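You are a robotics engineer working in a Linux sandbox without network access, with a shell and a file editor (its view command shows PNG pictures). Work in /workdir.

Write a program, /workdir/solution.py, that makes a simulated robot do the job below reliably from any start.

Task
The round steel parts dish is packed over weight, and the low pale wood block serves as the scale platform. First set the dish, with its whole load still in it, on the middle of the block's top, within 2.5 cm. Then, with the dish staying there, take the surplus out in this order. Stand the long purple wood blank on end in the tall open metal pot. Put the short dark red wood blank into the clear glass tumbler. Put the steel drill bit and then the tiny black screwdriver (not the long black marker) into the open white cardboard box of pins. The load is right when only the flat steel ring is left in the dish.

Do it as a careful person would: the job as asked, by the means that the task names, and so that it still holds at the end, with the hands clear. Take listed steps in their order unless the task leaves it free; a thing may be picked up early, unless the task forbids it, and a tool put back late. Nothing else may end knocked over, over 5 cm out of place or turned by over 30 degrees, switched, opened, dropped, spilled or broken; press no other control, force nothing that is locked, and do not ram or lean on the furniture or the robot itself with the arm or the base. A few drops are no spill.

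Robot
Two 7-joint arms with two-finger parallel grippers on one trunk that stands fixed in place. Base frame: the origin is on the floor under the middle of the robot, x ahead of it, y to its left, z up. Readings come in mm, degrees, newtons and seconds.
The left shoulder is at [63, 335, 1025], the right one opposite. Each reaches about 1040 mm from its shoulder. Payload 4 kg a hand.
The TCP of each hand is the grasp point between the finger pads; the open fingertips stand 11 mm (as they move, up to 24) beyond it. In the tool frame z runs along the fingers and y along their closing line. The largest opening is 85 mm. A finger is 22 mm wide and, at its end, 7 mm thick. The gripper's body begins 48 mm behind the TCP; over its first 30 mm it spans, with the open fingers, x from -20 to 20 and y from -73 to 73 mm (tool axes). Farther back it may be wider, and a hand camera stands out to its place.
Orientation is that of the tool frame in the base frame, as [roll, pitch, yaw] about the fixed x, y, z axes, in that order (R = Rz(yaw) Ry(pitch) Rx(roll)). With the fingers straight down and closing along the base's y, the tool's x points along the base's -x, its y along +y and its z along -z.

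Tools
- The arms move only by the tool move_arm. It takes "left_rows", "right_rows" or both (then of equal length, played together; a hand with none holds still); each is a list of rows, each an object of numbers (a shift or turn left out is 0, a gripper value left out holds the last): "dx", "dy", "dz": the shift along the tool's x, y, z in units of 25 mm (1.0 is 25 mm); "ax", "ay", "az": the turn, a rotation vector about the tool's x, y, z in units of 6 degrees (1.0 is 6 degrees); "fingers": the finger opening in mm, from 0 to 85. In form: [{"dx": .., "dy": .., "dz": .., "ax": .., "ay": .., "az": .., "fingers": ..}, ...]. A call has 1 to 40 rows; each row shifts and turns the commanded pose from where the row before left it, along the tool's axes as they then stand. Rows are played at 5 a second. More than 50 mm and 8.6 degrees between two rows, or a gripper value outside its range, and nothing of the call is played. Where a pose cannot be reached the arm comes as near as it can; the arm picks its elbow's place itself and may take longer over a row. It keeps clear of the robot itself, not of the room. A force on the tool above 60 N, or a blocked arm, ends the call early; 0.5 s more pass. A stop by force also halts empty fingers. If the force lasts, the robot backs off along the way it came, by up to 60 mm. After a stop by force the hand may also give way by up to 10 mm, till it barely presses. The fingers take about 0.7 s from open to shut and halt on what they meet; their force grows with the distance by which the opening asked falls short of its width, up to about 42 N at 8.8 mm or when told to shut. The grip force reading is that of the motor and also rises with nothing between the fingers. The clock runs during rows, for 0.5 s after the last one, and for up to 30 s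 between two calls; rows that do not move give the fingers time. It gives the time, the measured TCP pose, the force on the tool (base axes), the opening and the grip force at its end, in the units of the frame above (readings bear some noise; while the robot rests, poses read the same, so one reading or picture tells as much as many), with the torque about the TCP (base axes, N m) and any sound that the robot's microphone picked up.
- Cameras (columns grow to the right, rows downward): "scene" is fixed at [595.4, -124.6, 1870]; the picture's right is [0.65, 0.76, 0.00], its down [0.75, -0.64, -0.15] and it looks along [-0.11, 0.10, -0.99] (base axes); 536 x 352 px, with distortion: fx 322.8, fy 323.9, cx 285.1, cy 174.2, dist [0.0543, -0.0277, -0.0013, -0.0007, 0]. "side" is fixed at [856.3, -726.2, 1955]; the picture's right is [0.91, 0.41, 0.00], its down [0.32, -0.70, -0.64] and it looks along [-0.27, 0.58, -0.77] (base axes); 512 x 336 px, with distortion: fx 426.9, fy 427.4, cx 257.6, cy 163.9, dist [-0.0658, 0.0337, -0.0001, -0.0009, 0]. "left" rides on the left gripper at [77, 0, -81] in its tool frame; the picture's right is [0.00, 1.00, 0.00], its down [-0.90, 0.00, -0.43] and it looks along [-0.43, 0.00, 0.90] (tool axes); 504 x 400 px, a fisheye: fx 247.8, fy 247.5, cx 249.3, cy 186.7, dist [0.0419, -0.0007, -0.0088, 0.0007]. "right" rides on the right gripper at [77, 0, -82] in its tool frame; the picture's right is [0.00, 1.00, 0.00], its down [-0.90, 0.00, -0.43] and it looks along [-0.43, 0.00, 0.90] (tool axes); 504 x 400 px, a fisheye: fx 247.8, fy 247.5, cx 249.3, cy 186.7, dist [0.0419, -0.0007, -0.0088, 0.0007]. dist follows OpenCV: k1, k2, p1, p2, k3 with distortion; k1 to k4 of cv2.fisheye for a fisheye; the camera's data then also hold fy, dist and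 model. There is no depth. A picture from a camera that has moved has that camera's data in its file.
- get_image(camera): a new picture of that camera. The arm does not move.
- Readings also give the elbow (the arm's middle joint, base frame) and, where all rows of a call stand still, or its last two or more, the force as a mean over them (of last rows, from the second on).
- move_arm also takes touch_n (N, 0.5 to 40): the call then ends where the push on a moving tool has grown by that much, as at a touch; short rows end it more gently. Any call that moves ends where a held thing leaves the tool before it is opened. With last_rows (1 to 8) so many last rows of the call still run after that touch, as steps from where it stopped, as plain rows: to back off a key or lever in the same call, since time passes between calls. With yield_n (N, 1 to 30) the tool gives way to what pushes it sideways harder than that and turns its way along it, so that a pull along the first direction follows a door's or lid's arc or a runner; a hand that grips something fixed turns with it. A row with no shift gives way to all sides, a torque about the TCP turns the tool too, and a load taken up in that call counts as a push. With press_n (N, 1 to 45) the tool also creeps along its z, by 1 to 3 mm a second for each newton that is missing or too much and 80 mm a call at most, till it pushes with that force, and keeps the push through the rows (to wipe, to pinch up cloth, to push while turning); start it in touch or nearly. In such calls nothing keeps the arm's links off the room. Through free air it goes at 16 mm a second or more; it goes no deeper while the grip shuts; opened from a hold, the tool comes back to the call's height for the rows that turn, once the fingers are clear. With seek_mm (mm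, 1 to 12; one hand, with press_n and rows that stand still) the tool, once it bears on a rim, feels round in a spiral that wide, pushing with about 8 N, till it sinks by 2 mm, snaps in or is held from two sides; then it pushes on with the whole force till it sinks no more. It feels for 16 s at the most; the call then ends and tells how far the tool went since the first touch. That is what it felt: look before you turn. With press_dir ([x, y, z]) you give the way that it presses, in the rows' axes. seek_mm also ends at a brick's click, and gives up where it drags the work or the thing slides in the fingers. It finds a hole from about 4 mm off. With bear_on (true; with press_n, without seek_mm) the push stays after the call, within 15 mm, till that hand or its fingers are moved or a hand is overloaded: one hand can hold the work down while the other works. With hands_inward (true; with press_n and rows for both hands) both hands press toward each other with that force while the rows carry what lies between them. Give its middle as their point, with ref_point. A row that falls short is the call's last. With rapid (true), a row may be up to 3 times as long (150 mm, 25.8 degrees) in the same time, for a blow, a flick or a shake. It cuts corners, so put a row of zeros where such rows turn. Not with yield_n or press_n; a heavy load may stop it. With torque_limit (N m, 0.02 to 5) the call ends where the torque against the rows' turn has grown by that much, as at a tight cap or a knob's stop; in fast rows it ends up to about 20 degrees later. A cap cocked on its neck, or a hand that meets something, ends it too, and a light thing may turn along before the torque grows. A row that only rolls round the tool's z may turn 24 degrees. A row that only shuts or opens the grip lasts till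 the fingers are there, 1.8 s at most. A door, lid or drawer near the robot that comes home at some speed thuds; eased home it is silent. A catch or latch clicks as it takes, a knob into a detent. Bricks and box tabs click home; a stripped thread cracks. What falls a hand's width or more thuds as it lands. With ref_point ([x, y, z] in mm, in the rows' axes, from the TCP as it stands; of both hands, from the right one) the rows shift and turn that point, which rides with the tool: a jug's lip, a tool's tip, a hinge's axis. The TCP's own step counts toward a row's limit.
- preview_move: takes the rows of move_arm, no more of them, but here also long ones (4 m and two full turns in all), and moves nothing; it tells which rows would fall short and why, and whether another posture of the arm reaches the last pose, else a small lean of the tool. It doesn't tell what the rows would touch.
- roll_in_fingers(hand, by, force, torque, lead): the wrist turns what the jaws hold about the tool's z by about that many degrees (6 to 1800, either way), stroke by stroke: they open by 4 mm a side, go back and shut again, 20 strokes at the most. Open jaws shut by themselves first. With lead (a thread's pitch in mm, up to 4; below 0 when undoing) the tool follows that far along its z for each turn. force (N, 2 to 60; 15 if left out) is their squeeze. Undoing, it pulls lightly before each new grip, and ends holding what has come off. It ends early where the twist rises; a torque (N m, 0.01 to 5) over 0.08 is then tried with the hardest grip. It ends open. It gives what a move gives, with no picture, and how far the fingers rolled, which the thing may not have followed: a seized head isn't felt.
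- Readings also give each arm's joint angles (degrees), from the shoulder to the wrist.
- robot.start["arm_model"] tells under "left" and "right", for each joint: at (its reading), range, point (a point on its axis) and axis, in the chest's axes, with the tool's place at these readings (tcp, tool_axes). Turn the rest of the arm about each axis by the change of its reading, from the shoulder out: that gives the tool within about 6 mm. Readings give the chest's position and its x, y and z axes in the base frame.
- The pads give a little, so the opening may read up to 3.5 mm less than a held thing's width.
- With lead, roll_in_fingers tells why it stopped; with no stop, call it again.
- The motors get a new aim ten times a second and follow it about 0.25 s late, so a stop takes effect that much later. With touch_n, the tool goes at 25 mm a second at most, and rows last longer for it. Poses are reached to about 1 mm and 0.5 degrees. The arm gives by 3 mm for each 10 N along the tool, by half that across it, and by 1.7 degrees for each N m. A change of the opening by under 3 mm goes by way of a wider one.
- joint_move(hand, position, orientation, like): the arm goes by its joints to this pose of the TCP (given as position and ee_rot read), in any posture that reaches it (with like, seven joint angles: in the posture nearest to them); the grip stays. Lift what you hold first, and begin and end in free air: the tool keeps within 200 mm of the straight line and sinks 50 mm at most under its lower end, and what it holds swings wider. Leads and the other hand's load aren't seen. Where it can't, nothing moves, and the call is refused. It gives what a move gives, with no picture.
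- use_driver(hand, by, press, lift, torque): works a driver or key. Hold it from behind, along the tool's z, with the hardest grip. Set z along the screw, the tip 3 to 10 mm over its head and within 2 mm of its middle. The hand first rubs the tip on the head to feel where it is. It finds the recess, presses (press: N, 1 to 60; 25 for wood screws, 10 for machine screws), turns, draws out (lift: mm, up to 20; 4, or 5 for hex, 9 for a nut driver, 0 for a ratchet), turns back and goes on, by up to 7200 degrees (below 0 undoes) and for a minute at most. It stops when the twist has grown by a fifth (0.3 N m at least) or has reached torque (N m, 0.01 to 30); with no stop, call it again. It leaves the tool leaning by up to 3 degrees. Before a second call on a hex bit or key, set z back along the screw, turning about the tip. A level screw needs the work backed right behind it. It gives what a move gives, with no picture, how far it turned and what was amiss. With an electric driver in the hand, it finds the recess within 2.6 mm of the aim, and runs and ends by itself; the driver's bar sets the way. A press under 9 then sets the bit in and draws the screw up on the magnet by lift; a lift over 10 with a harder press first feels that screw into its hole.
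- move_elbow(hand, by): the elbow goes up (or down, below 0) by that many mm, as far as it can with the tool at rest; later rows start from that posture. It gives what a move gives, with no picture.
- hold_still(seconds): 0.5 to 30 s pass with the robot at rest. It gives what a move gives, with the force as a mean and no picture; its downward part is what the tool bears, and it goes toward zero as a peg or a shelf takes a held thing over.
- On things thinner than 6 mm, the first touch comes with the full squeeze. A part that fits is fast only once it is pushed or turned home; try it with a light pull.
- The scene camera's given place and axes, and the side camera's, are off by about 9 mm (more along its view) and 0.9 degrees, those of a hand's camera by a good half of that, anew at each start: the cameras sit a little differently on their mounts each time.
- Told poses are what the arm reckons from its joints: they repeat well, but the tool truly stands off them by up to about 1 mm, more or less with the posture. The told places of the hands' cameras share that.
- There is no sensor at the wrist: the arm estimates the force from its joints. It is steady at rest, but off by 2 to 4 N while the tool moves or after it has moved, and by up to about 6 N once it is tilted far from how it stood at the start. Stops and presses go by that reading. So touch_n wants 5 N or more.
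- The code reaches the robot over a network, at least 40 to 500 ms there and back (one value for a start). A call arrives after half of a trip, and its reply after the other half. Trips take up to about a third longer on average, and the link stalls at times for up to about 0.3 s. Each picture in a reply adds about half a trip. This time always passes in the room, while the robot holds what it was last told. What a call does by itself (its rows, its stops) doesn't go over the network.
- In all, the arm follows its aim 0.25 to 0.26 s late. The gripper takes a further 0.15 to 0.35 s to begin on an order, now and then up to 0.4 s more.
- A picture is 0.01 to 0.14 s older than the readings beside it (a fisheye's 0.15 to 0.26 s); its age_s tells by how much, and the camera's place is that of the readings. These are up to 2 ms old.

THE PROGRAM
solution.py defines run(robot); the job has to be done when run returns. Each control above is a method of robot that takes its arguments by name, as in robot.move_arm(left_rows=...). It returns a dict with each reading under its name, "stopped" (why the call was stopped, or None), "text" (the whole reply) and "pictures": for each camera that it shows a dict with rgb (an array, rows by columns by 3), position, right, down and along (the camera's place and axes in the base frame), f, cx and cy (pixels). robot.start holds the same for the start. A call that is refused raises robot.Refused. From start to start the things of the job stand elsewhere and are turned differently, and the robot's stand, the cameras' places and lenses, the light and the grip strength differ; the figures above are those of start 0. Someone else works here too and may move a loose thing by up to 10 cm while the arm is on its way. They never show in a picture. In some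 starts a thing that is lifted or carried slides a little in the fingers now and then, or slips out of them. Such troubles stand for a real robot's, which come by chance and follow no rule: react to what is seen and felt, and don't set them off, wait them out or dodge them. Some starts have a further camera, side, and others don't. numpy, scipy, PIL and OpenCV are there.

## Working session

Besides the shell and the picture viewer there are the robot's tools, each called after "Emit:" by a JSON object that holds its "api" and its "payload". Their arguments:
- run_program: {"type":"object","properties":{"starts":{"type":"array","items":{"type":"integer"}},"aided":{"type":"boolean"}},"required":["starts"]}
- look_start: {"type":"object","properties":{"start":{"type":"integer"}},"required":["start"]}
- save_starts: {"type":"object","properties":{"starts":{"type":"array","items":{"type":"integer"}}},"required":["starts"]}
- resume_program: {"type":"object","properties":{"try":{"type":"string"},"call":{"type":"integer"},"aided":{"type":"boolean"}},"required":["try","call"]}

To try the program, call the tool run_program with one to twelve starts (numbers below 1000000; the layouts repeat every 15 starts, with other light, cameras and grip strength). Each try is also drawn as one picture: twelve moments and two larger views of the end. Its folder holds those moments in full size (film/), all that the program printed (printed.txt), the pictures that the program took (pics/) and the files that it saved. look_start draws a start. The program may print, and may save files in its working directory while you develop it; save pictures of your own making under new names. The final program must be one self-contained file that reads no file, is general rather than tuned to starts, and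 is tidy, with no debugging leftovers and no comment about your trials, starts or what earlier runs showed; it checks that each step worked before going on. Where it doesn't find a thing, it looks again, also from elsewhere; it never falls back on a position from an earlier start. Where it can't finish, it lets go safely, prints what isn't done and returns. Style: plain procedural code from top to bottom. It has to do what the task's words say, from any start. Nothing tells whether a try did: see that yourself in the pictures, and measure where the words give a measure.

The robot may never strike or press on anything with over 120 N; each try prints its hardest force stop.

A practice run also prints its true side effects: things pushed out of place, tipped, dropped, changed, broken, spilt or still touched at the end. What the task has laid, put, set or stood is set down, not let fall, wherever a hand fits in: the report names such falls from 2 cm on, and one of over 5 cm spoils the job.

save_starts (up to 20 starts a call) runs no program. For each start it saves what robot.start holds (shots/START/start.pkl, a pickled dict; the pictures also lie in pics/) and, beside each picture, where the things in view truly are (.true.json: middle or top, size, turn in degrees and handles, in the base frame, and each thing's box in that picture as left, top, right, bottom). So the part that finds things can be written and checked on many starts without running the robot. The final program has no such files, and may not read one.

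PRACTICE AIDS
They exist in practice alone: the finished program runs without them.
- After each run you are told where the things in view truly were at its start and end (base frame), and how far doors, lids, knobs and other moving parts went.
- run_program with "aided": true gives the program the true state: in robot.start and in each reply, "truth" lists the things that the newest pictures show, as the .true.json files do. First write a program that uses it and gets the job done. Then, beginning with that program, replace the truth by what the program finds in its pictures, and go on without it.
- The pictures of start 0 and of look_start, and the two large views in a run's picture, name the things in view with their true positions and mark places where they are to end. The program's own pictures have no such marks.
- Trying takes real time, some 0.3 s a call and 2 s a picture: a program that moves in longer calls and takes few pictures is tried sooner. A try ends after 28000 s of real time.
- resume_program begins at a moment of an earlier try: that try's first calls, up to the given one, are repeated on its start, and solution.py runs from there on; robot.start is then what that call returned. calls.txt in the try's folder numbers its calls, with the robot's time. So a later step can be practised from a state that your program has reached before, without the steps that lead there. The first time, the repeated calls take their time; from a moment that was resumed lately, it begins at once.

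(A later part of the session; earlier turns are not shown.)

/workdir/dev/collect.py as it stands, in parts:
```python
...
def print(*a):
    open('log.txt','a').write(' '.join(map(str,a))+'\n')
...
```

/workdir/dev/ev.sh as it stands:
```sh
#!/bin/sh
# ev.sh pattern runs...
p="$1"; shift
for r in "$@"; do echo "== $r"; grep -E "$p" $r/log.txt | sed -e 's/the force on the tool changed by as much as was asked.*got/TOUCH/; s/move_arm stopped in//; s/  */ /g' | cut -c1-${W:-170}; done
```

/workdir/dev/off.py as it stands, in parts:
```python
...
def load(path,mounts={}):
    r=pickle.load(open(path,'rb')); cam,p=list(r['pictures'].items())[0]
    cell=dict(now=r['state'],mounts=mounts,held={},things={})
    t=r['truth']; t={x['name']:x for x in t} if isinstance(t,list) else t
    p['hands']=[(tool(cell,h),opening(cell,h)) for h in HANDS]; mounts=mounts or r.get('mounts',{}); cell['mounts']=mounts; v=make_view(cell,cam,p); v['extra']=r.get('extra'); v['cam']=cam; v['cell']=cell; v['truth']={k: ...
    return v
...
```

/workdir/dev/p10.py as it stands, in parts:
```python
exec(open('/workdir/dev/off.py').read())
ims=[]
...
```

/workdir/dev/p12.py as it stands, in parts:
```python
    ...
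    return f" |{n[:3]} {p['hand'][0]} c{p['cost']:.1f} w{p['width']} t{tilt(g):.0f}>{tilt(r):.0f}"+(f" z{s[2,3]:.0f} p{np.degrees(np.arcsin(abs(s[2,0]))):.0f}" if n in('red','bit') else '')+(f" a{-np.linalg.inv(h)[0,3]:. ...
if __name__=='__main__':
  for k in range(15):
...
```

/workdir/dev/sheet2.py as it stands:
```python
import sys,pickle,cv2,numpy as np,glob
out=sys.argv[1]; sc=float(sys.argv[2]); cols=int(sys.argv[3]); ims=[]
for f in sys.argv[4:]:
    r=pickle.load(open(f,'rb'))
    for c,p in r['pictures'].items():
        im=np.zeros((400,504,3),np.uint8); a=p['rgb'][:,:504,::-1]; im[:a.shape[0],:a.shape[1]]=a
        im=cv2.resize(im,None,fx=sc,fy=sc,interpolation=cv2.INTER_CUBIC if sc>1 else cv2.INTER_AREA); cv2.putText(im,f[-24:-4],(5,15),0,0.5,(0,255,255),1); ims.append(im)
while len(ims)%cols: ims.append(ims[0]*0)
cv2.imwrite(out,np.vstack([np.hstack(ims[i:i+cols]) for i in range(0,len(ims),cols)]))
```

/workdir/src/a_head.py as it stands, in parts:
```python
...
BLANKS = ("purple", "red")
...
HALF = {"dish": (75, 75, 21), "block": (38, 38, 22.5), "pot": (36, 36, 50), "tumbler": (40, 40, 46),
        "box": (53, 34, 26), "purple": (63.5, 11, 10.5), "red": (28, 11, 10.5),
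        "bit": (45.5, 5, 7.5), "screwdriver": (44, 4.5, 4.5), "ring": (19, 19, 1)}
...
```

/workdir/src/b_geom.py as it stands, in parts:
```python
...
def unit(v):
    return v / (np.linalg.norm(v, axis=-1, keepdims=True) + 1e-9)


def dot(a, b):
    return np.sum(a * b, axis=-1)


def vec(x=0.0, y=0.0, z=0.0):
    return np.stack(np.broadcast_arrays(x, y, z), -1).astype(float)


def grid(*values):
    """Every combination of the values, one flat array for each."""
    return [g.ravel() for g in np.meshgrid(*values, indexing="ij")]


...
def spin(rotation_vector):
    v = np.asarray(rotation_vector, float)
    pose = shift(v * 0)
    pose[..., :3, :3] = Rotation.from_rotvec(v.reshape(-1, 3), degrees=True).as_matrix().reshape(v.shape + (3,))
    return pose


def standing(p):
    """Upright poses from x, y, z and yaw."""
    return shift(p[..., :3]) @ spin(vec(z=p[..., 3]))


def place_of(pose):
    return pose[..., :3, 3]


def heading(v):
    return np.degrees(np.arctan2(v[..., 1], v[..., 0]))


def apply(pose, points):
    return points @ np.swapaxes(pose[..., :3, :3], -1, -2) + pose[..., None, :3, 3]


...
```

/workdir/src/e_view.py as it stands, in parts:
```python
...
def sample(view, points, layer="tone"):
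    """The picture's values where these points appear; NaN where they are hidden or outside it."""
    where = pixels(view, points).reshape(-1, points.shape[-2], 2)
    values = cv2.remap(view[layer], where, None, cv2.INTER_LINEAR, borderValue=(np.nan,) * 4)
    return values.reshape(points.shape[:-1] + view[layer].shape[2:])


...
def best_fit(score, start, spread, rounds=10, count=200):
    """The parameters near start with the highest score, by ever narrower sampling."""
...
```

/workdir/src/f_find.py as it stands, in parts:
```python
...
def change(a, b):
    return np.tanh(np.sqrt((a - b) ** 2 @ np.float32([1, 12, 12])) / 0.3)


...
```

```bash
cd /workdir && python3 dev/sheet2.py /tmp/a.png 1.0 3 runs/009_start34/v13.pkl runs/009_start34/v14.pkl runs/009_start35/v17.pkl runs/009_start38/v13.pkl runs/009_start38/v14.pkl runs/009_start38/v15.pkl; for s in 31 35 36 39 40 41 43; do W=200 dev/ev.sh 'refit v[0-9]* (purple|red)' runs/009_start$s; done
```

```text
== runs/009_start31
 91.6 c49 refit v13 purple at [649. -51. 977.] yaw 88 pitch 3 err [ 2.1 -0. -4.1] fit 0.87 by [-0.3 0.1 0. ] [-0. -0. -0.2]
 104.4 c56 refit v14 purple at [ 738. 86. 1165.] yaw 36 pitch 87 err [ 2.8 1.9 -1.6] fit 0.89 by [-1.3 -0.6 -1.7] [ 0. 2.5 -0. ]
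 145.5 c75 refit v19 red at [671. -43. 971.] yaw 88 pitch -1 err [0.4 2.3 2. ] fit 0.48 by [-0.1 2.2 0. ] [-0. 0. 0.3]
 158.2 c82 refit v20 red at [ 550. -297. 1075.] yaw -180 pitch -45 err [-1.4 0.9 -1.6] fit 0.40 by [ 2. -0.3 -1.1] [-0. 0.1 -0. ]
== runs/009_start35
 105.1 c48 refit v13 purple at [ 493. -188. 975.] yaw 95 pitch 2 err [ 2.1 -7.5 -6.4] fit 0.08 by [-0.2 -5.7 0. ] [-0. 0. -0.1]
 134.5 c61 refit v16 purple at [ 491. -178. 974.] yaw 95 pitch 1 err [-0.2 2.7 -7.1] fit 0.30 by [ 0. -0.5 0. ] [0. 0. 0.4]
 152.2 c68 refit v17 purple at [ 780. 76. 1114.] yaw -47 pitch 87 err [ 4.2 -4.7 -2.3] fit 0.67 by [-1.1 2. -4.4] [-0. 2.6 -0. ]
 199.9 c87 refit v22 red at [ 520. -166. 969.] yaw 95 pitch 0 err [-0.8 3.6 0.2] fit 0.58 by [ 3.1 -0.6 0. ] [-0. 0. -1.]
 213.9 c94 refit v23 red at [ 617. -227. 1061.] yaw -180 pitch -46 err [-1.8 0.3 -3.8] fit 0.36 by [-0.4 -0.1 -0.9] [0. 1.2 0. ]
== runs/009_start36
 129.8 c55 refit v15 purple at [ 553. -133. 973.] yaw 95 pitch 0 err [ 2. -1.8 -8. ] fit 0.11 by [ 0.7 -4.5 0. ] [-0. 0. -0.5]
 156.7 c67 refit v18 purple at [ 552. -128. 978.] yaw 95 pitch -2 err [ 1. 3.5 -3.2] fit 0.50 by [-0.1 -4.1 0. ] [ 0. -0. -0.5]
 187.5 c80 refit v21 purple at [ 554. -133. 981.] yaw 95 pitch -2 err [ 3.1 -2.1 -0. ] fit 0.97 by [ 0.3 -0.6 0. ] [-0. 0. 0.1]
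 206.1 c87 refit v22 purple at [ 735. -120. 1115.] yaw 40 pitch -87 err [1.9 1.4 0.5] fit 0.83 by [ 2.7 2.7 -1.9] [0. 2.9 0. ]
 250.1 c105 refit v27 red at [ 580. -118. 971.] yaw 94 pitch 0 err [0.1 0.9 1.8] fit 0.64 by [ 1.1 -0.3 0. ] [0. 0. 0.6]
 265.3 c112 refit v28 red at [ 462. -316. 1063.] yaw -180 pitch -47 err [ 0.1 0.2 -0. ] fit 0.48 by [ 1.4 -0.2 -0.3] [-0. 1.3 -0. ]
== runs/009_start39
 110.5 c48 refit v13 purple at [691. -95. 982.] yaw 61 pitch -2 err [-0.5 -1.5 0.8] fit 0.96 by [-0.3 -0.6 0. ] [-0. 0. 0.2]
 126.7 c55 refit v14 purple at [ 747. -60. 1116.] yaw 164 pitch -89 err [ 0.8 -0.6 -0.1] fit 0.68 by [-0.2 -1.1 -2.4] [ 0. -0.2 0. ]
 170.4 c73 refit v19 red at [ 720. -108. 970.] yaw 59 pitch 1 err [-1.3 -4.6 1.2] fit 0.88 by [-1.4 -2.8 0. ] [-0. 0. -0.]
 186.8 c80 refit v20 red at [ 634. -444. 1061.] yaw -180 pitch -49 err [ 0.4 -1.2 2.8] fit 0.42 by [-2.5 0. -1.2] [0. 3.8 0. ]
== runs/009_start40
 90.0 c48 refit v13 purple at [ 681. -188. 979.] yaw 63 pitch -3 err [ 0.5 -3.5 -2.2] fit 1.00 by [-0.7 0.5 0. ] [ 0. 0. -0.4]
 103.6 c55 refit v14 purple at [ 684. -113. 1115.] yaw -33 pitch -88 err [ 2. -1.9 -0.3] fit 0.72 by [ 1.4 -2.3 -3.8] [0. 1.7 0. ]
 140.6 c73 refit v19 red at [ 712. -194. 971.] yaw 61 pitch -0 err [ 0.5 -3.4 1.7] fit 0.92 by [-1.3 -2.5 0. ] [ 0. -0. -0.3]
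 154.3 c80 refit v20 red at [ 644. -365. 1063.] yaw -180 pitch -47 err [ 0.1 -1.2 2.6] fit 0.56 by [-1.6 0.2 -0.9] [ 0. 2.8 -0. ]
== runs/009_start41
 97.8 c48 refit v13 purple at [ 566. -303. 975.] yaw 88 pitch -1 err [ 0.4 -1.1 -5.8] fit 0.27 by [ 0.5 -4.5 0. ] [ 0. -0. -0.6]
 121.8 c60 refit v16 purple at [ 566. -301. 973.] yaw 89 pitch -2 err [ 0.5 0.7 -8.4] fit 0.58 by [-0.5 1.1 0. ] [ 0. 0. -0.1]
 145.4 c72 refit v19 purple at [ 566. -309. 973.] yaw 88 pitch -2 err [ 0.4 -7.3 -7.7] fit 0.35 by [ 0.8 -3.8 0. ] [ 0. -0. -0.8]
 169.3 c84 refit v22 purple at [ 567. -302. 973.] yaw 89 pitch -2 err [ 1.2 0.4 -8.4] fit 0.50 by [-0.1 0.8 0. ] [-0. -0. 0.1]
 184.0 c91 refit v23 purple at [ 766. 36. 1115.] yaw 48 pitch 85 err [ 1.8 3.6 -2.7] fit 0.80 by [-4.4 -2.6 -2.6] [ 0. 4.6 -0. ]
== runs/009_start43
 127.5 c49 refit v13 purple at [ 608. -132. 974.] yaw 94 pitch 3 err [ 0.2 3. -7.4] fit 0.38 by [0.7 0.2 0. ] [0. 0. 0.1]
 144.7 c56 refit v14 purple at [ 786. 168. 1117.] yaw 2 pitch 89 err [2.8 1.6 0.2] fit 0.83 by [ 0. 0.4 -2.5] [-0. 1.3 -0. ]
```

View /tmp/a.png

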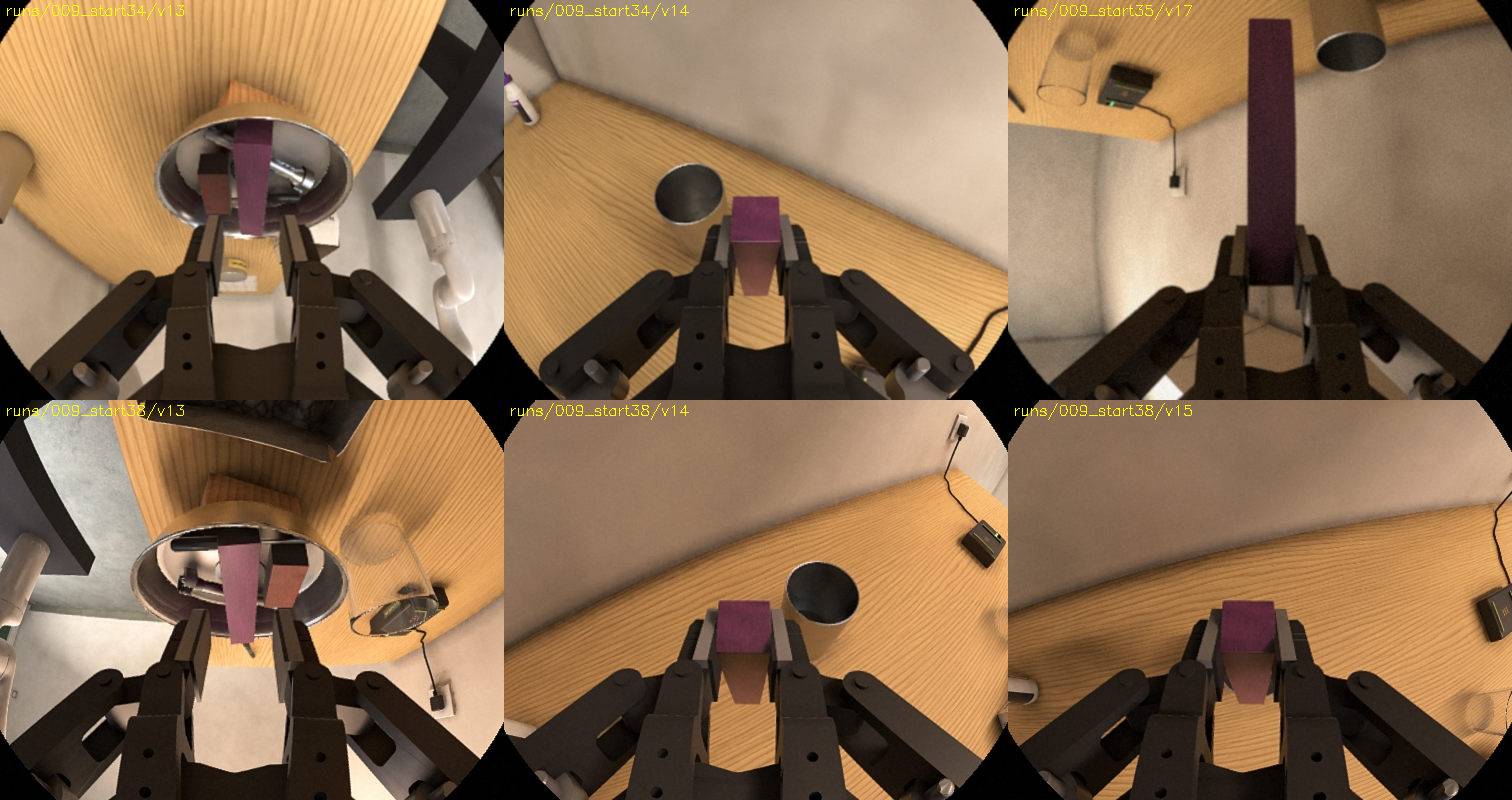

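```bash
cd /workdir && W=180 dev/ev.sh '.' runs/009_start37 | awk '/do_step red/{f=1} f' | head -50; W=180 dev/ev.sh '.' runs/009_start39 | awk '/do_step red/{f=1} f' | head -7;  W=180 dev/ev.sh '.' runs/009_start41 | awk '/do_step purple/{f=1} f' | head -5; W=180 dev/ev.sh 'outline v[0-9]* dish' runs/009_start36 | head -9
```

```text
 236.2 c110 do_step red True =========
 243.9 c116 find_outline v29 dish at [526. -80. 969.] yaw 0 pitch 0 err [0. 0.7 3.4] fit 0.29
 243.9 c116 find_outline v29 screwdriver at [522. -45. 967.] yaw 8 pitch 0 err [0.3 0.4 2.9] fit 0.32
 243.9 c116 find_outline v29 bit at [ 521. -102. 970.] yaw -27 pitch 0 err [0.5 1.7 2.9] fit 0.30
 257.1 c120 find_outline v30 dish at [526. -82. 969.] yaw 0 pitch 0 err [ 0. -1.1 3.4] fit 0.24
 257.1 c120 refit v30 bit at [ 520. -103. 970.] yaw -27 pitch 0 err [-1. 1. 2.9] fit 0.34 by [-1.5 1.2 0. ] [ 0. 0. -0.1]
 260.8 c122 lower left 0.8 force [0.3 0.4 1.6]
 262.5 c123 set_fingers 0 -> 8.8
 264.6 c124 INHAND bit [-7.1 0.4 25.3] tilt 94 w 8.8 ['do_step:bit', 'pick:bit']
 264.6 c124 pick bit left cost 4.4 w24 tilt 15>39 yaw None
 269.7 c127 refit v31 bit at [ 553. 31. 1021.] yaw -88 pitch 30 err [-0.7 -0.2 2.8] fit 0.24 by [-0.6 -3.4 0.3] [-0. -6.3 -0. ]
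 269.7 c127 find_outline v31 box at [631. -8. 926.] yaw 91 pitch 0 err [-1.7 -0.3 0. ] fit 0.34
 278.5 c131 lower left 1.0 force [1.2 1. 0.4]
 280.0 c132 INHAND bit [-7.9 0.1 30.8] tilt 94 w 16.8 ['put:bit', 'set_fingers:left']
 280.0 c132 set_fingers 17 -> 16.8
 281.7 c133 put bit True true [632. -8. 911.] tilt 94 goal [633. -8. 926.]
 286.4 c136 do_step bit True =========
 294.1 c142 find_outline v35 dish at [526. -82. 969.] yaw 0 pitch 0 err [-0.2 -0.6 3.4] fit 0.37
 294.1 c142 find_outline v35 screwdriver at [523. -45. 967.] yaw 8 pitch 0 err [ 0.6 -0.4 2.9] fit 0.23
 301.6 c145 find_outline v36 dish at [526. -80. 969.] yaw 0 pitch 0 err [-0.3 0.8 3.4] fit 0.23
 301.6 c145 refit v36 screwdriver at [523. -44. 967.] yaw 8 pitch 0 err [1.1 0.6 2.9] fit 0.54 by [ 0.5 -0.5 0. ] [ 0. 0. -0.3]
 305.7 c147 lower left 1.1 force [1.2 0.2 0.6]
 307.6 c148 set_fingers 0 -> 0.0
 309.6 c149 set_fingers 22 -> 22.0
 311.1 c150 pick screwdriver NONE
 318.8 c156 find_outline v38 dish at [526. -81. 969.] yaw 0 pitch 0 err [ 0.1 -0.2 3.4] fit 0.33
 318.8 c156 find_outline v38 screwdriver at [523. -42. 967.] yaw 8 pitch 0 err [0.5 0. 2.9] fit 0.32
 328.3 c159 find_outline v39 dish at [524. -82. 969.] yaw 0 pitch 0 err [-1.6 -1.1 3.4] fit 0.24
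 328.3 c159 refit v39 screwdriver at [520. -42. 967.] yaw 7 pitch 0 err [-1.6 -0.3 2.9] fit 0.35 by [-0.4 0.6 0. ] [ 0. 0. -0.4]
 332.2 c161 lower left 1.0 force [-1.1 -1. 1.2]
 333.9 c162 MOVED mini screwdriver [522.0, -42.0, 964.0] -83.0 -> [522.0, -45.0, 963.0] -81.0 90 during move_arm ['pick:screwdriver', 'set_fingers:left'] tcp [507.2 -44.7 991.8]
 333.9 c162 set_fingers 0 -> 0.0
 335.9 c163 MOVED mini screwdriver [522.0, -45.0, 963.0] -81.0 -> [523.0, -50.0, 964.0] -81.0 90 during move_arm ['pick:screwdriver', 'set_fingers:left'] tcp [507.2 -44.6 991.9]
 335.9 c163 set_fingers 17 -> 16.8
 337.4 c164 pick screwdriver NONE
 347.1 c170 find_outline v41 dish at [526. -82. 969.] yaw 0 pitch 0 err [-0.1 -0.6 3.4] fit 0.37
 347.1 c170 find_outline v41 screwdriver at [523. -51. 967.] yaw 9 pitch 0 err [ 0.3 -0.6 2.9] fit 0.24
 354.7 c173 find_outline v42 dish at [525. -80. 969.] yaw 0 pitch 0 err [-0.9 0.5 3.4] fit 0.28
 354.7 c173 refit v42 screwdriver at [523. -50. 967.] yaw 9 pitch 0 err [0.5 0.3 2.9] fit 0.50 by [ 0.9 -0.2 0. ] [ 0. 0. -0.3]
 358.4 c175 lower left 0.6 force [-0.5 0.5 2.5]
 360.3 c176 set_fingers 0 -> 0.0
 362.2 c177 MOVED mini screwdriver [523.0, -51.0, 963.0] -82.0 -> [524.0, -56.0, 964.0] 98.0 90 during move_arm ['pick:screwdriver', 'set_fingers:left'] tcp [503.5 -53.4 993.9]
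 362.2 c177 set_fingers 22 -> 22.0
 363.7 c178 pick screwdriver NONE
 371.5 c184 find_outline v44 dish at [526. -81. 969.] yaw 0 pitch 0 err [ 0.2 -0.4 3.4] fit 0.34
 371.5 c184 find_outline v44 screwdriver at [524. -56. 967.] yaw 8 pitch 0 err [ 0.2 -0. 2.9] fit 0.37
 380.9 c187 find_outline v45 dish at [525. -82. 969.] yaw 0 pitch 0 err [-1.4 -0.7 3.4] fit 0.25
 380.9 c187 refit v45 screwdriver at [522. -56. 967.] yaw 9 pitch 0 err [-2.4 -0.3 2.9] fit 0.43 by [-1. -0. 0.] [0. 0. 0.]
 384.6 c189 lower left 0.7 force [0.3 0.4 1.6]
 386.3 c190 MOVED mini screwdriver [524.0, -56.0, 964.0] 98.0 -> [525.0, -59.0, 963.0] 100.0 90 during move_arm ['pick:screwdriver', 'set_fingers:left'] tcp [501.4 -60.5 994. ]
 205.0 c89 do_step red True =========
 215.0 c95 find_outline v24 dish at [692. -93. 966.] yaw 0 pitch 0 err [1. 0.8 0.1] fit 0.48
 215.0 c95 find_outline v24 screwdriver at [711. -63. 964.] yaw -27 pitch 0 err [ 1.2 -0.6 -0.4] fit 0.33
 215.0 c95 find_outline v24 bit at [ 679. -115. 967.] yaw -62 pitch 0 err [ 3.8 -4.8 -0.4] fit 0.20
 215.0 c95 CHEAT bit -62
 215.0 c95 pick bit NONE
 224.9 c101 find_outline v26 dish at [692. -94. 966.] yaw 0 pitch 0 err [0.8 0.5 0.1] fit 0.47
 206.1 c100 do_step purple True =========
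 216.0 c106 find_outline v27 dish at [ 566. -300. 966.] yaw 0 pitch 0 err [-1.2 -0.1 0.4] fit 0.45
 216.0 c106 find_blank v27 red at [ 597. -296. 970.] yaw 89 pitch -0 err [-1. 0.3 1. ] fit 0.14
 216.0 c106 find_outline v27 screwdriver at [ 566. -263. 964.] yaw 2 pitch 0 err [-2. 0.5 -0.1] fit 0.26
 216.0 c106 find_outline v27 bit at [ 559. -322. 967.] yaw -31 pitch 0 err [-2.1 0.3 -0.1] fit 0.23
== runs/009_start36
 29.6 c14 find_outline v4 dish at [662. 170. 921.] yaw 0 pitch 0 err [0.1 0.4 0. ] fit 0.39
 44.9 c20 find_outline v6 dish at [662. 171. 921.] yaw 0 pitch 0 err [-0. 0.9 0. ] fit 0.37
 61.3 c23 find_outline v7 dish at [665. 170. 921.] yaw 0 pitch 0 err [ 2.8 -0.1 0. ] fit 0.19
 104.4 c45 find_outline v12 dish at [ 552. -131. 967.] yaw 0 pitch 0 err [ 1.4 -0.9 1.2] fit 0.38
 114.8 c51 find_outline v14 dish at [ 552. -130. 967.] yaw 0 pitch 0 err [ 0.6 -0.4 1.2] fit 0.35
 129.8 c55 find_outline v15 dish at [ 551. -131. 967.] yaw 0 pitch 0 err [ 0.4 -1.4 1.2] fit 0.18
 147.8 c64 find_outline v17 dish at [ 551. -130. 967.] yaw 0 pitch 0 err [-0.2 1.2 1.2] fit 0.35
 156.7 c67 find_outline v18 dish at [ 551. -130. 967.] yaw 0 pitch 0 err [-0. 1.4 1.2] fit 0.33
```

```bash
cd /workdir && cat > dev/idx.py <<'EOF'
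# index of saved views
import pickle,glob,os,sys
out=[]
for f in sorted(glob.glob('/workdir/runs/0*_start*/v[0-9][0-9]*.pkl')):
    if f.split('/')[-2][:3]<'008': continue
    r=pickle.load(open(f,'rb')); e=r['extra']
    out.append(dict(path=f,run=f.split('/')[-2],cam=list(r['pictures'])[0],where=e['where'],done=e['done'],held={h:n for h,(n,_) in e['held'].items()}))
pickle.dump(out,open('/workdir/dev/index.pkl','wb')); print(len(out))
EOF
python3 dev/idx.py; python3 - <<'EOF'
import pickle
ix=pickle.load(open('/workdir/dev/index.pkl','rb'))
for e in ix:
    if e['run']=='009_start31': print(e['path'][-7:],e['cam'],e['where'],e['done'],e['held'])
r=pickle.load(open('/workdir/runs/009_start31/v12.pkl','rb'))
for k,v in r['truth'].items(): print(v)
EOF
```

```text
401
v01.pkl left [] [] {}
v02.pkl left [] [] {}
v03.pkl right [] [] {}
v04.pkl right [] [] {}
v05.pkl right ['do_step:dish', 'inspect:right:dish'] [] {}
v06.pkl right ['do_step:dish', 'inspect:right:dish'] [] {}
v07.pkl right ['do_step:dish', 'pick:dish'] [] {}
v08.pkl right ['do_step:dish', 'put:dish', 'inspect:right:block'] [] {'right': 'dish'}
v09.pkl right ['do_step:dish', 'put:dish'] [] {'right': 'dish'}
v10.pkl right ['do_step:dish', 'inspect:right:block'] [] {}
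v11.pkl right ['do_step:purple', 'inspect:right:dish'] ['dish'] {}
v12.pkl right ['do_step:purple', 'inspect:right:dish'] ['dish'] {}
v13.pkl left ['do_step:purple', 'pick:purple'] ['dish'] {}
v14.pkl left ['do_step:purple', 'put:purple', 'inspect:left:pot'] ['dish'] {'left': 'purple'}
v15.pkl left ['do_step:purple', 'put:purple'] ['dish'] {'left': 'purple'}
v16.pkl left ['do_step:purple', 'inspect:left:pot'] ['dish'] {}
v17.pkl left ['do_step:red', 'inspect:left:dish'] ['dish', 'purple'] {}
v18.pkl left ['do_step:red', 'inspect:left:dish'] ['dish', 'purple'] {}
v19.pkl right ['do_step:red', 'pick:red'] ['dish', 'purple'] {}
v20.pkl right ['do_step:red', 'put:red', 'inspect:right:tumbler'] ['dish', 'purple'] {'right': 'red'}
v21.pkl right ['do_step:red', 'put:red'] ['dish', 'purple'] {'right': 'red'}
v22.pkl right ['do_step:red', 'inspect:right:tumbler'] ['dish', 'purple'] {}
v23.pkl right ['do_step:bit', 'inspect:right:dish'] ['dish', 'purple', 'red'] {}
v24.pkl right ['do_step:bit', 'inspect:right:dish'] ['dish', 'purple', 'red'] {}
v25.pkl left ['do_step:bit', 'pick:bit'] ['dish', 'purple', 'red'] {}
v26.pkl left ['do_step:bit', 'put:bit', 'inspect:left:box'] ['dish', 'purple', 'red'] {'left': 'bit'}
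v27.pkl left ['do_step:bit', 'put:bit'] ['dish', 'purple', 'red'] {'left': 'bit'}
v28.pkl left ['do_step:bit', 'inspect:left:box'] ['dish', 'purple', 'red'] {}
v29.pkl left ['do_step:screwdriver', 'inspect:left:dish'] ['dish', 'purple', 'red', 'bit'] {}
v30.pkl left ['do_step:screwdriver', 'inspect:left:dish'] ['dish', 'purple', 'red', 'bit'] {}
v31.pkl left ['do_step:screwdriver', 'pick:screwdriver'] ['dish', 'purple', 'red', 'bit'] {}
v32.pkl left ['do_step:screwdriver', 'put:screwdriver', 'inspect:left:box'] ['dish', 'purple', 'red', 'bit'] {'left': 'screwdriver'}
v33.pkl left ['do_step:screwdriver', 'put:screwdriver'] ['dish', 'purple', 'red', 'bit'] {'left': 'screwdriver'}
v34.pkl left ['do_step:screwdriver', 'inspect:left:box'] ['dish', 'purple', 'red', 'bit'] {}
v35.pkl left ['inspect:left:dish'] ['dish', 'purple', 'red', 'bit', 'screwdriver'] {}
{'name': 'steel parts dish', 'centre': [647.0, -51.0, 966.0], 'size': [150.0, 146.0, 42.0], 'yaw': -92.0, 'tilt': 0, 'foot_top_z': [945.0, 987.0]}
{'name': 'low wood block', 'centre': [646.0, -51.0, 922.0], 'size': [76.0, 76.0, 45.0], 'yaw': 99.0, 'tilt': 0, 'foot_top_z': [900.0, 945.0]}
{'name': 'purple wood blank', 'centre': [647.0, -51.0, 981.0], 'size': [127.0, 22.0, 21.0], 'yaw': -92.0, 'tilt': 84, 'foot_top_z': [965.0, 997.0]}
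{'name': 'tin pot', 'centre': [829.0, 223.0, 950.0], 'size': [72.0, 72.0, 100.0], 'yaw': 80.0, 'tilt': 0, 'foot_top_z': [900.0, 1000.0]}
{'name': 'red hardwood blank', 'centre': [678.0, -44.0, 969.0], 'size': [56.0, 22.0, 21.0], 'yaw': -93.0, 'tilt': 0, 'foot_top_z': [959.0, 980.0]}
{'name': 'tumbler', 'centre': [583.0, -301.0, 946.0], 'size': [80.0, 78.0, 92.0], 'yaw': -175.0, 'tilt': 0, 'foot_top_z': [900.0, 992.0]}
{'name': '20 mm Forstner bit', 'centre': [641.0, -72.0, 967.0], 'size': [20.0, 20.0, 91.0], 'yaw': -111.0, 'tilt': 94, 'foot_top_z': [951.0, 982.0]}
{'name': 'box of panel pins', 'centre': [463.0, 202.0, 926.0], 'size': [112.0, 72.0, 52.0], 'yaw': -77.0, 'tilt': 0, 'foot_top_z': [900.0, 952.0]}
{'name': 'mini screwdriver', 'centre': [649.0, -14.0, 963.0], 'size': [9.0, 9.0, 88.0], 'yaw': -89.0, 'tilt': 91, 'foot_top_z': [957.0, 969.0]}
{'name': 'opener plate', 'centre': [647.0, -51.0, 960.0], 'size': [39.0, 37.0, 2.0], 'yaw': -93.0, 'tilt': 0, 'foot_top_z': [959.0, 961.0]}
{'name': 'wax tin lid', 'centre': [582.0, 400.0, 931.0], 'size': [87.0, 85.0, 10.0], 'yaw': -90.0, 'tilt': 0, 'foot_top_z': [926.0, 936.0]}
{'name': 'wax tin', 'centre': [582.0, 400.0, 916.0], 'size': [80.0, 80.0, 33.0], 'yaw': -90.0, 'tilt': 0, 'foot_top_z': [900.0, 933.0]}
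{'name': 'primer tin', 'centre': [884.0, -10.0, 1469.0], 'size': [108.0, 108.0, 118.0], 'yaw': -105.0, 'tilt': 0, 'foot_top_z': [1410.0, 1528.0]}
{'name': 'cotton rag', 'centre': [595.0, 608.0, 901.0], 'corners': [[701.0, 522.0, 901.0], [680.0, 718.0, 901.0], [482.0, 697.0, 901.0], [504.0, 501.0, 901.0]], 'top_z': 902.0, 'own_corners': [[482.0, 697.0, 901.0], [504.0, 501.0, 901.0], [701.0, 522.0, 901.0], [680.0, 718.0, 901.0]], 'lies_open': 1.0}
{'name': 'black marker cap', 'centre': [532.0, -424.0, 907.0], 'size': [16.0, 14.0, 52.0], 'yaw': -167.0, 'tilt': 90, 'foot_top_z': [897.0, 916.0]}
{'name': 'black marker', 'centre': [546.0, -482.0, 906.0], 'size': [12.0, 12.0, 128.0], 'yaw': -167.0, 'tilt': 90, 'foot_top_z': [898.0, 914.0]}
{'name': 'battery charger', 'centre': [792.0, -270.0, 920.0], 'size': [130.0, 85.0, 40.0], 'yaw': -90.0, 'tilt': 0, 'foot_top_z': [900.0, 940.0]}
{'name': 'top tool unit drawer', 'centre': [659.0, -360.0, 779.0], 'handles': [[414.0, -360.0, 797.0]], 'moves': 'slides', 'axis': [-1.0, 0.0, 0.0], 'now': 0.0, 'shut_open': [0.0, 475.0]}
```

```bash
cd /workdir && cat > dev/q1.py <<'EOF'
exec(open('/workdir/dev/off.py').read())
ix=pickle.load(open('/workdir/dev/index.pkl','rb'))
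rows={'purple':[],'red':[],'bench':[],'all':[]}
for e in ix:
    w=e['where']
    if not w or not ('inspect' in w[-1] and w[-1].endswith('dish') or w[-1].startswith('pick')) or e['held']: continue
    v=load(e['path'])
    for n in BLANKS:
        if n in e['done'] or n not in v['truth']: continue
        t=v['truth'][n]; P=standing(np.r_[t['centre'],t['yaw']])
        pts=apply(P,vec(*grid(np.linspace(-.8,.8,8),(-.4,.4),(1,)))*HALF[n])
        a=sample(v,pts); rows[n].append(a[~np.isnan(a[:,0])])
    a=v['tone'][::12,::12].reshape(-1,3); rows['all'].append(a[~np.isnan(a[:,0])])
im=np.full((700,1400,3),255,np.uint8)
for n,c in (('all',(190,190,190)),('purple',(160,0,160)),('red',(0,0,220))):
    a=np.concatenate(rows[n]); print(n,len(a),np.percentile(a,[2,10,50,90,98],axis=0).T)
    for b,x,y in a:
        cv2.circle(im,(int(300+x*400),int(150-y*400)),1,c,-1)
        cv2.circle(im,(int(1000+x*400),int(150-b*150)),1,c,-1)
for g in np.arange(-1.2,1,.2):
    cv2.putText(im,f'{g:.1f}',(int(300+g*400),690),0,.4,(0,0,0)); cv2.putText(im,f'{g:.1f}',(0,int(150-g*400)),0,.4,(0,0,0)); cv2.putText(im,f'{g*2:.1f}',(710,int(150-g*300)),0,.4,(0,0,0))
cv2.imwrite('/tmp/a.png',im)
EOF
python3 dev/q1.py
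```

```text
all 230135 [[-1.4  -0.76 -0.07  0.24  0.45]
 [-0.25 -0.22 -0.02  0.02  0.17]
 [-0.49 -0.38 -0.06  0.03  0.05]]
purple 1948 [[-0.91 -0.72 -0.48 -0.15  0.04]
 [ 0.04  0.12  0.26  0.34  0.37]
 [-0.78 -0.74 -0.66 -0.53 -0.45]]
red 2598 [[-0.91 -0.77 -0.53 -0.16  0.1 ]
 [ 0.02  0.11  0.24  0.32  0.35]
 [-0.3  -0.28 -0.25 -0.21 -0.19]]
```

View /tmp/a.png

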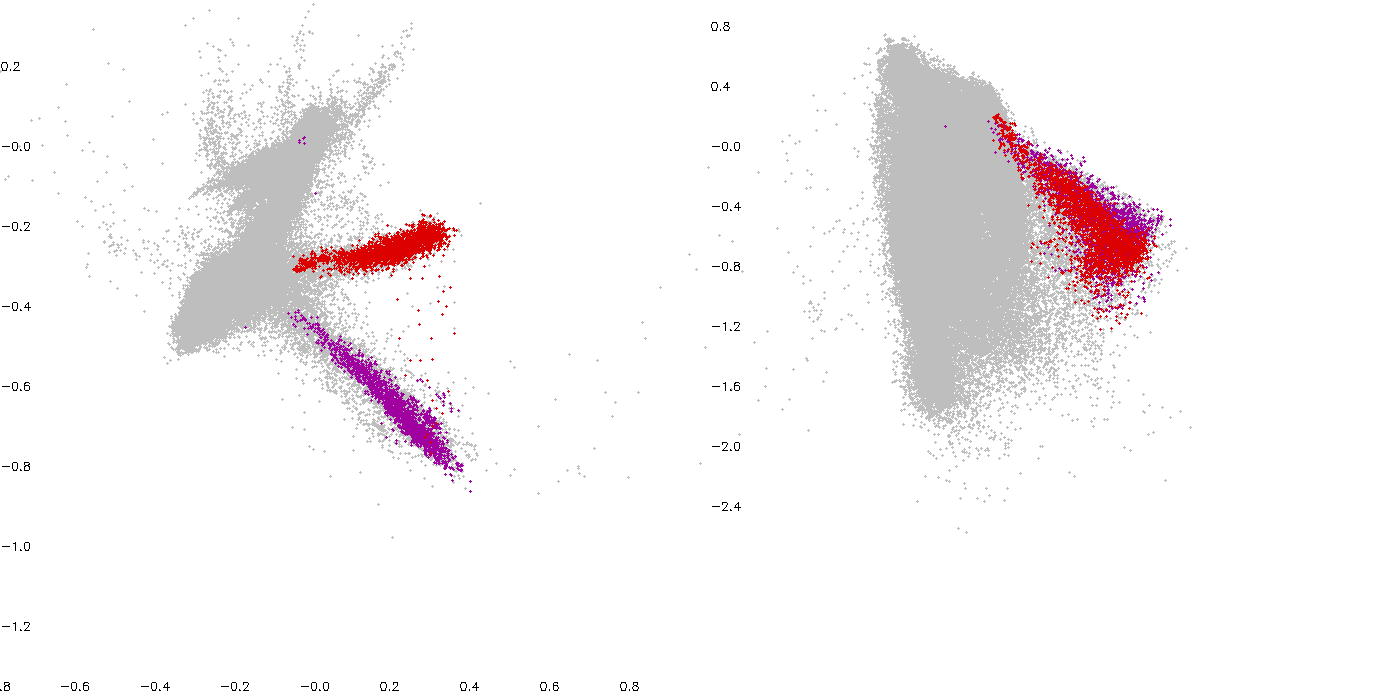

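```bash
cd /workdir && cp -r src dev/src_v1 && cat > dev/q2.py <<'EOF'
exec(open('/workdir/dev/off.py').read())
ix=pickle.load(open('/workdir/dev/index.pkl','rb'))
GREY=(0,-0.13,-0.33); HUE={'purple':-43,'red':13}
def colour(tones,name):
    local=(tones-np.float32(GREY))@np.float32(spin(vec(HUE[name]))[:3,:3])
    return np.tanh((local[...,1]-1.5*np.abs(local[...,2])-0.12)/0.06)

def blank_edges(name):
    points,ways,faces=[],[],[]
    for axis,count in enumerate((int(HALF[name][0]/5),4,4)):
        along,a,b=grid(np.linspace(-1,1,2*count+1)[1::2],(-1,1),(-1,1))
        points.append(np.roll(vec(along,a,b),axis,-1)*HALF[name]); faces.append(np.roll(vec(0,a,b),axis,-1)); ways.append(np.roll(vec(1,0*a),axis,-1))
    return map(np.concatenate,(points,ways,faces))
WC=float(os.environ.get('WC',0.15)); B0=float(os.environ.get('B0',0.15)); CR=float(os.environ.get('CR',0.5))
def blank_fit(views,name,poses,blur=1.0):
    points,ways,faces=blank_edges(name)
    total=count=0
    for view in views:
        sight=apply(np.linalg.inv(poses),place_of(view['pose'])[None])-points
        across=np.cross(ways,sight)/view['f']*1.5*blur
        shown=(sight*faces>0).sum(-1)
        weight=np.linalg.norm(np.cross(ways,unit(sight)),axis=-1)*np.array([0,1,CR])[shown]
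        across=across*np.sign(dot(across,faces))[...,None]/np.linalg.norm(np.cross(ways,unit(sight)),axis=-1,keepdims=True)
        on,outer,inner=(sample(view,apply(poses,points+way*across)) for way in (0,1,-1))
        mark=(change(on,outer)+change(on,inner))/2-B0+WC*(colour(inner,name)+np.where(shown==2,1,-1)*colour(outer,name))
        total=total+np.nansum(mark*weight,-1); count=count+np.sum(weight[:1]*~np.isnan(mark[:1]))
    return total/(len(points)/2*len(views))

def find_blank(views,name,floor,low,high):
    xs,ys=(np.arange(a-60,b+60,2.0) for a,b in zip(low,high))
    flat=np.nan_to_num([colour(sample(view,vec(xs[:,None],ys,floor+25)),name) for view in views]).sum(0)
    mask=cv2.morphologyEx(np.uint8(flat>0.3),cv2.MORPH_OPEN,np.ones((4,4)))
    _,labels,stats,_=cv2.connectedComponentsWithStats(mask)
    if len(stats)<2: return np.eye(4),0.0
    rows,columns=np.nonzero(labels==1+stats[1:,cv2.CC_STAT_AREA].argmax())
    spots=np.c_[xs[rows],ys[columns]]
    yaw=heading(np.linalg.eigh(np.cov(spots.T))[1][:,1])
    def pose(p): return standing(p)@spin(vec(y=p[...,4]))
    def score(p,blur):
        lowest=p[:,2]-HALF[name][2]-HALF[name][0]*np.abs(np.sin(np.radians(p[:,4])))
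        return blank_fit(views,name,pose(p),blur)-0.03*np.maximum(floor-lowest,0)
    best,fit=best_fit(lambda p:score(p,2.5),[*spots.mean(0),floor+17,yaw,0],[4,4,6,4,4],6,300)
    best,fit=best_fit(lambda p:score(p,1),best,[1.5,1.5,3,1,3],10,150)
    return pose(best),fit
def yawerr(P,t): return (heading(P[:3,0])-t['yaw']+90)%180-90
if __name__=='__main__' and sys.argv[1]=='pairs':
    res={n:[] for n in BLANKS}; t0=time.time()
    for a,b in zip(ix,ix[1:]):
        if a['run']==b['run'] and len(a['where'])==2 and a['where']==b['where'] and a['where'][1].endswith(':dish') and not a['held']:
            vs=[load(a['path']),load(b['path'])]; d=np.array(vs[1]['truth']['dish']['centre'])
            for n in BLANKS:
                if n in a['done']: continue
                t=vs[1]['truth'][n]
                P,fit=find_blank(vs,n,d[2]-7,d[:2]-45,d[:2]+45)
                e=place_of(P)-t['centre']; r=[*(e@standing(np.r_[0,0,0,t['yaw']])[:3,:3]),yawerr(P,t),abs(np.degrees(np.arcsin(P[2,0]))),fit]; res[n].append(r)
                if np.abs(e).max()>4 or fit<.4: print(b['path'][-15:],n,np.array(r))
    for n in BLANKS:
        r=np.array(res[n]); print(n,len(r),'mean',r.mean(0),'sd',r.std(0),'min',r.min(0),'max',r.max(0))
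    print(time.time()-t0)
EOF
python3 dev/q2.py pairs
```

```text
start33/v21.pkl purple [-1.03  0.38 -7.26 -0.57  1.69  0.78]
start36/v06.pkl purple [-0.03 -0.02  4.33  0.46  2.59  0.9 ]
start41/v28.pkl red [13.96 15.03  4.1  89.76  7.24  0.32]
start41/v32.pkl red [14.15 14.86  4.02 89.79  7.16  0.32]
purple 47 mean [-0.21  1.04  0.72 -0.11  2.52  0.8 ] sd [0.64 0.79 1.82 0.35 2.01 0.05] min [-2.22 -0.5  -7.26 -0.89  0.03  0.72] max [0.69 2.64 4.33 0.46 9.67 0.91]
red 68 mean [-0.02  0.52  2.05  1.93  2.94  0.78] sd [ 2.55  2.69  1.14 15.32  2.31  0.1 ] min [-2.28 -1.82  0.52 -2.51  0.01  0.32] max [14.15 15.03  4.1  89.79  7.24  0.91]
32.05646514892578
```

```bash
cd /workdir && python3 dev/sheet2.py /tmp/a.png 1.0 2 runs/009_start41/v27.pkl runs/009_start41/v28.pkl runs/009_start33/v20.pkl runs/009_start33/v21.pkl
```

```text
(no output)
```

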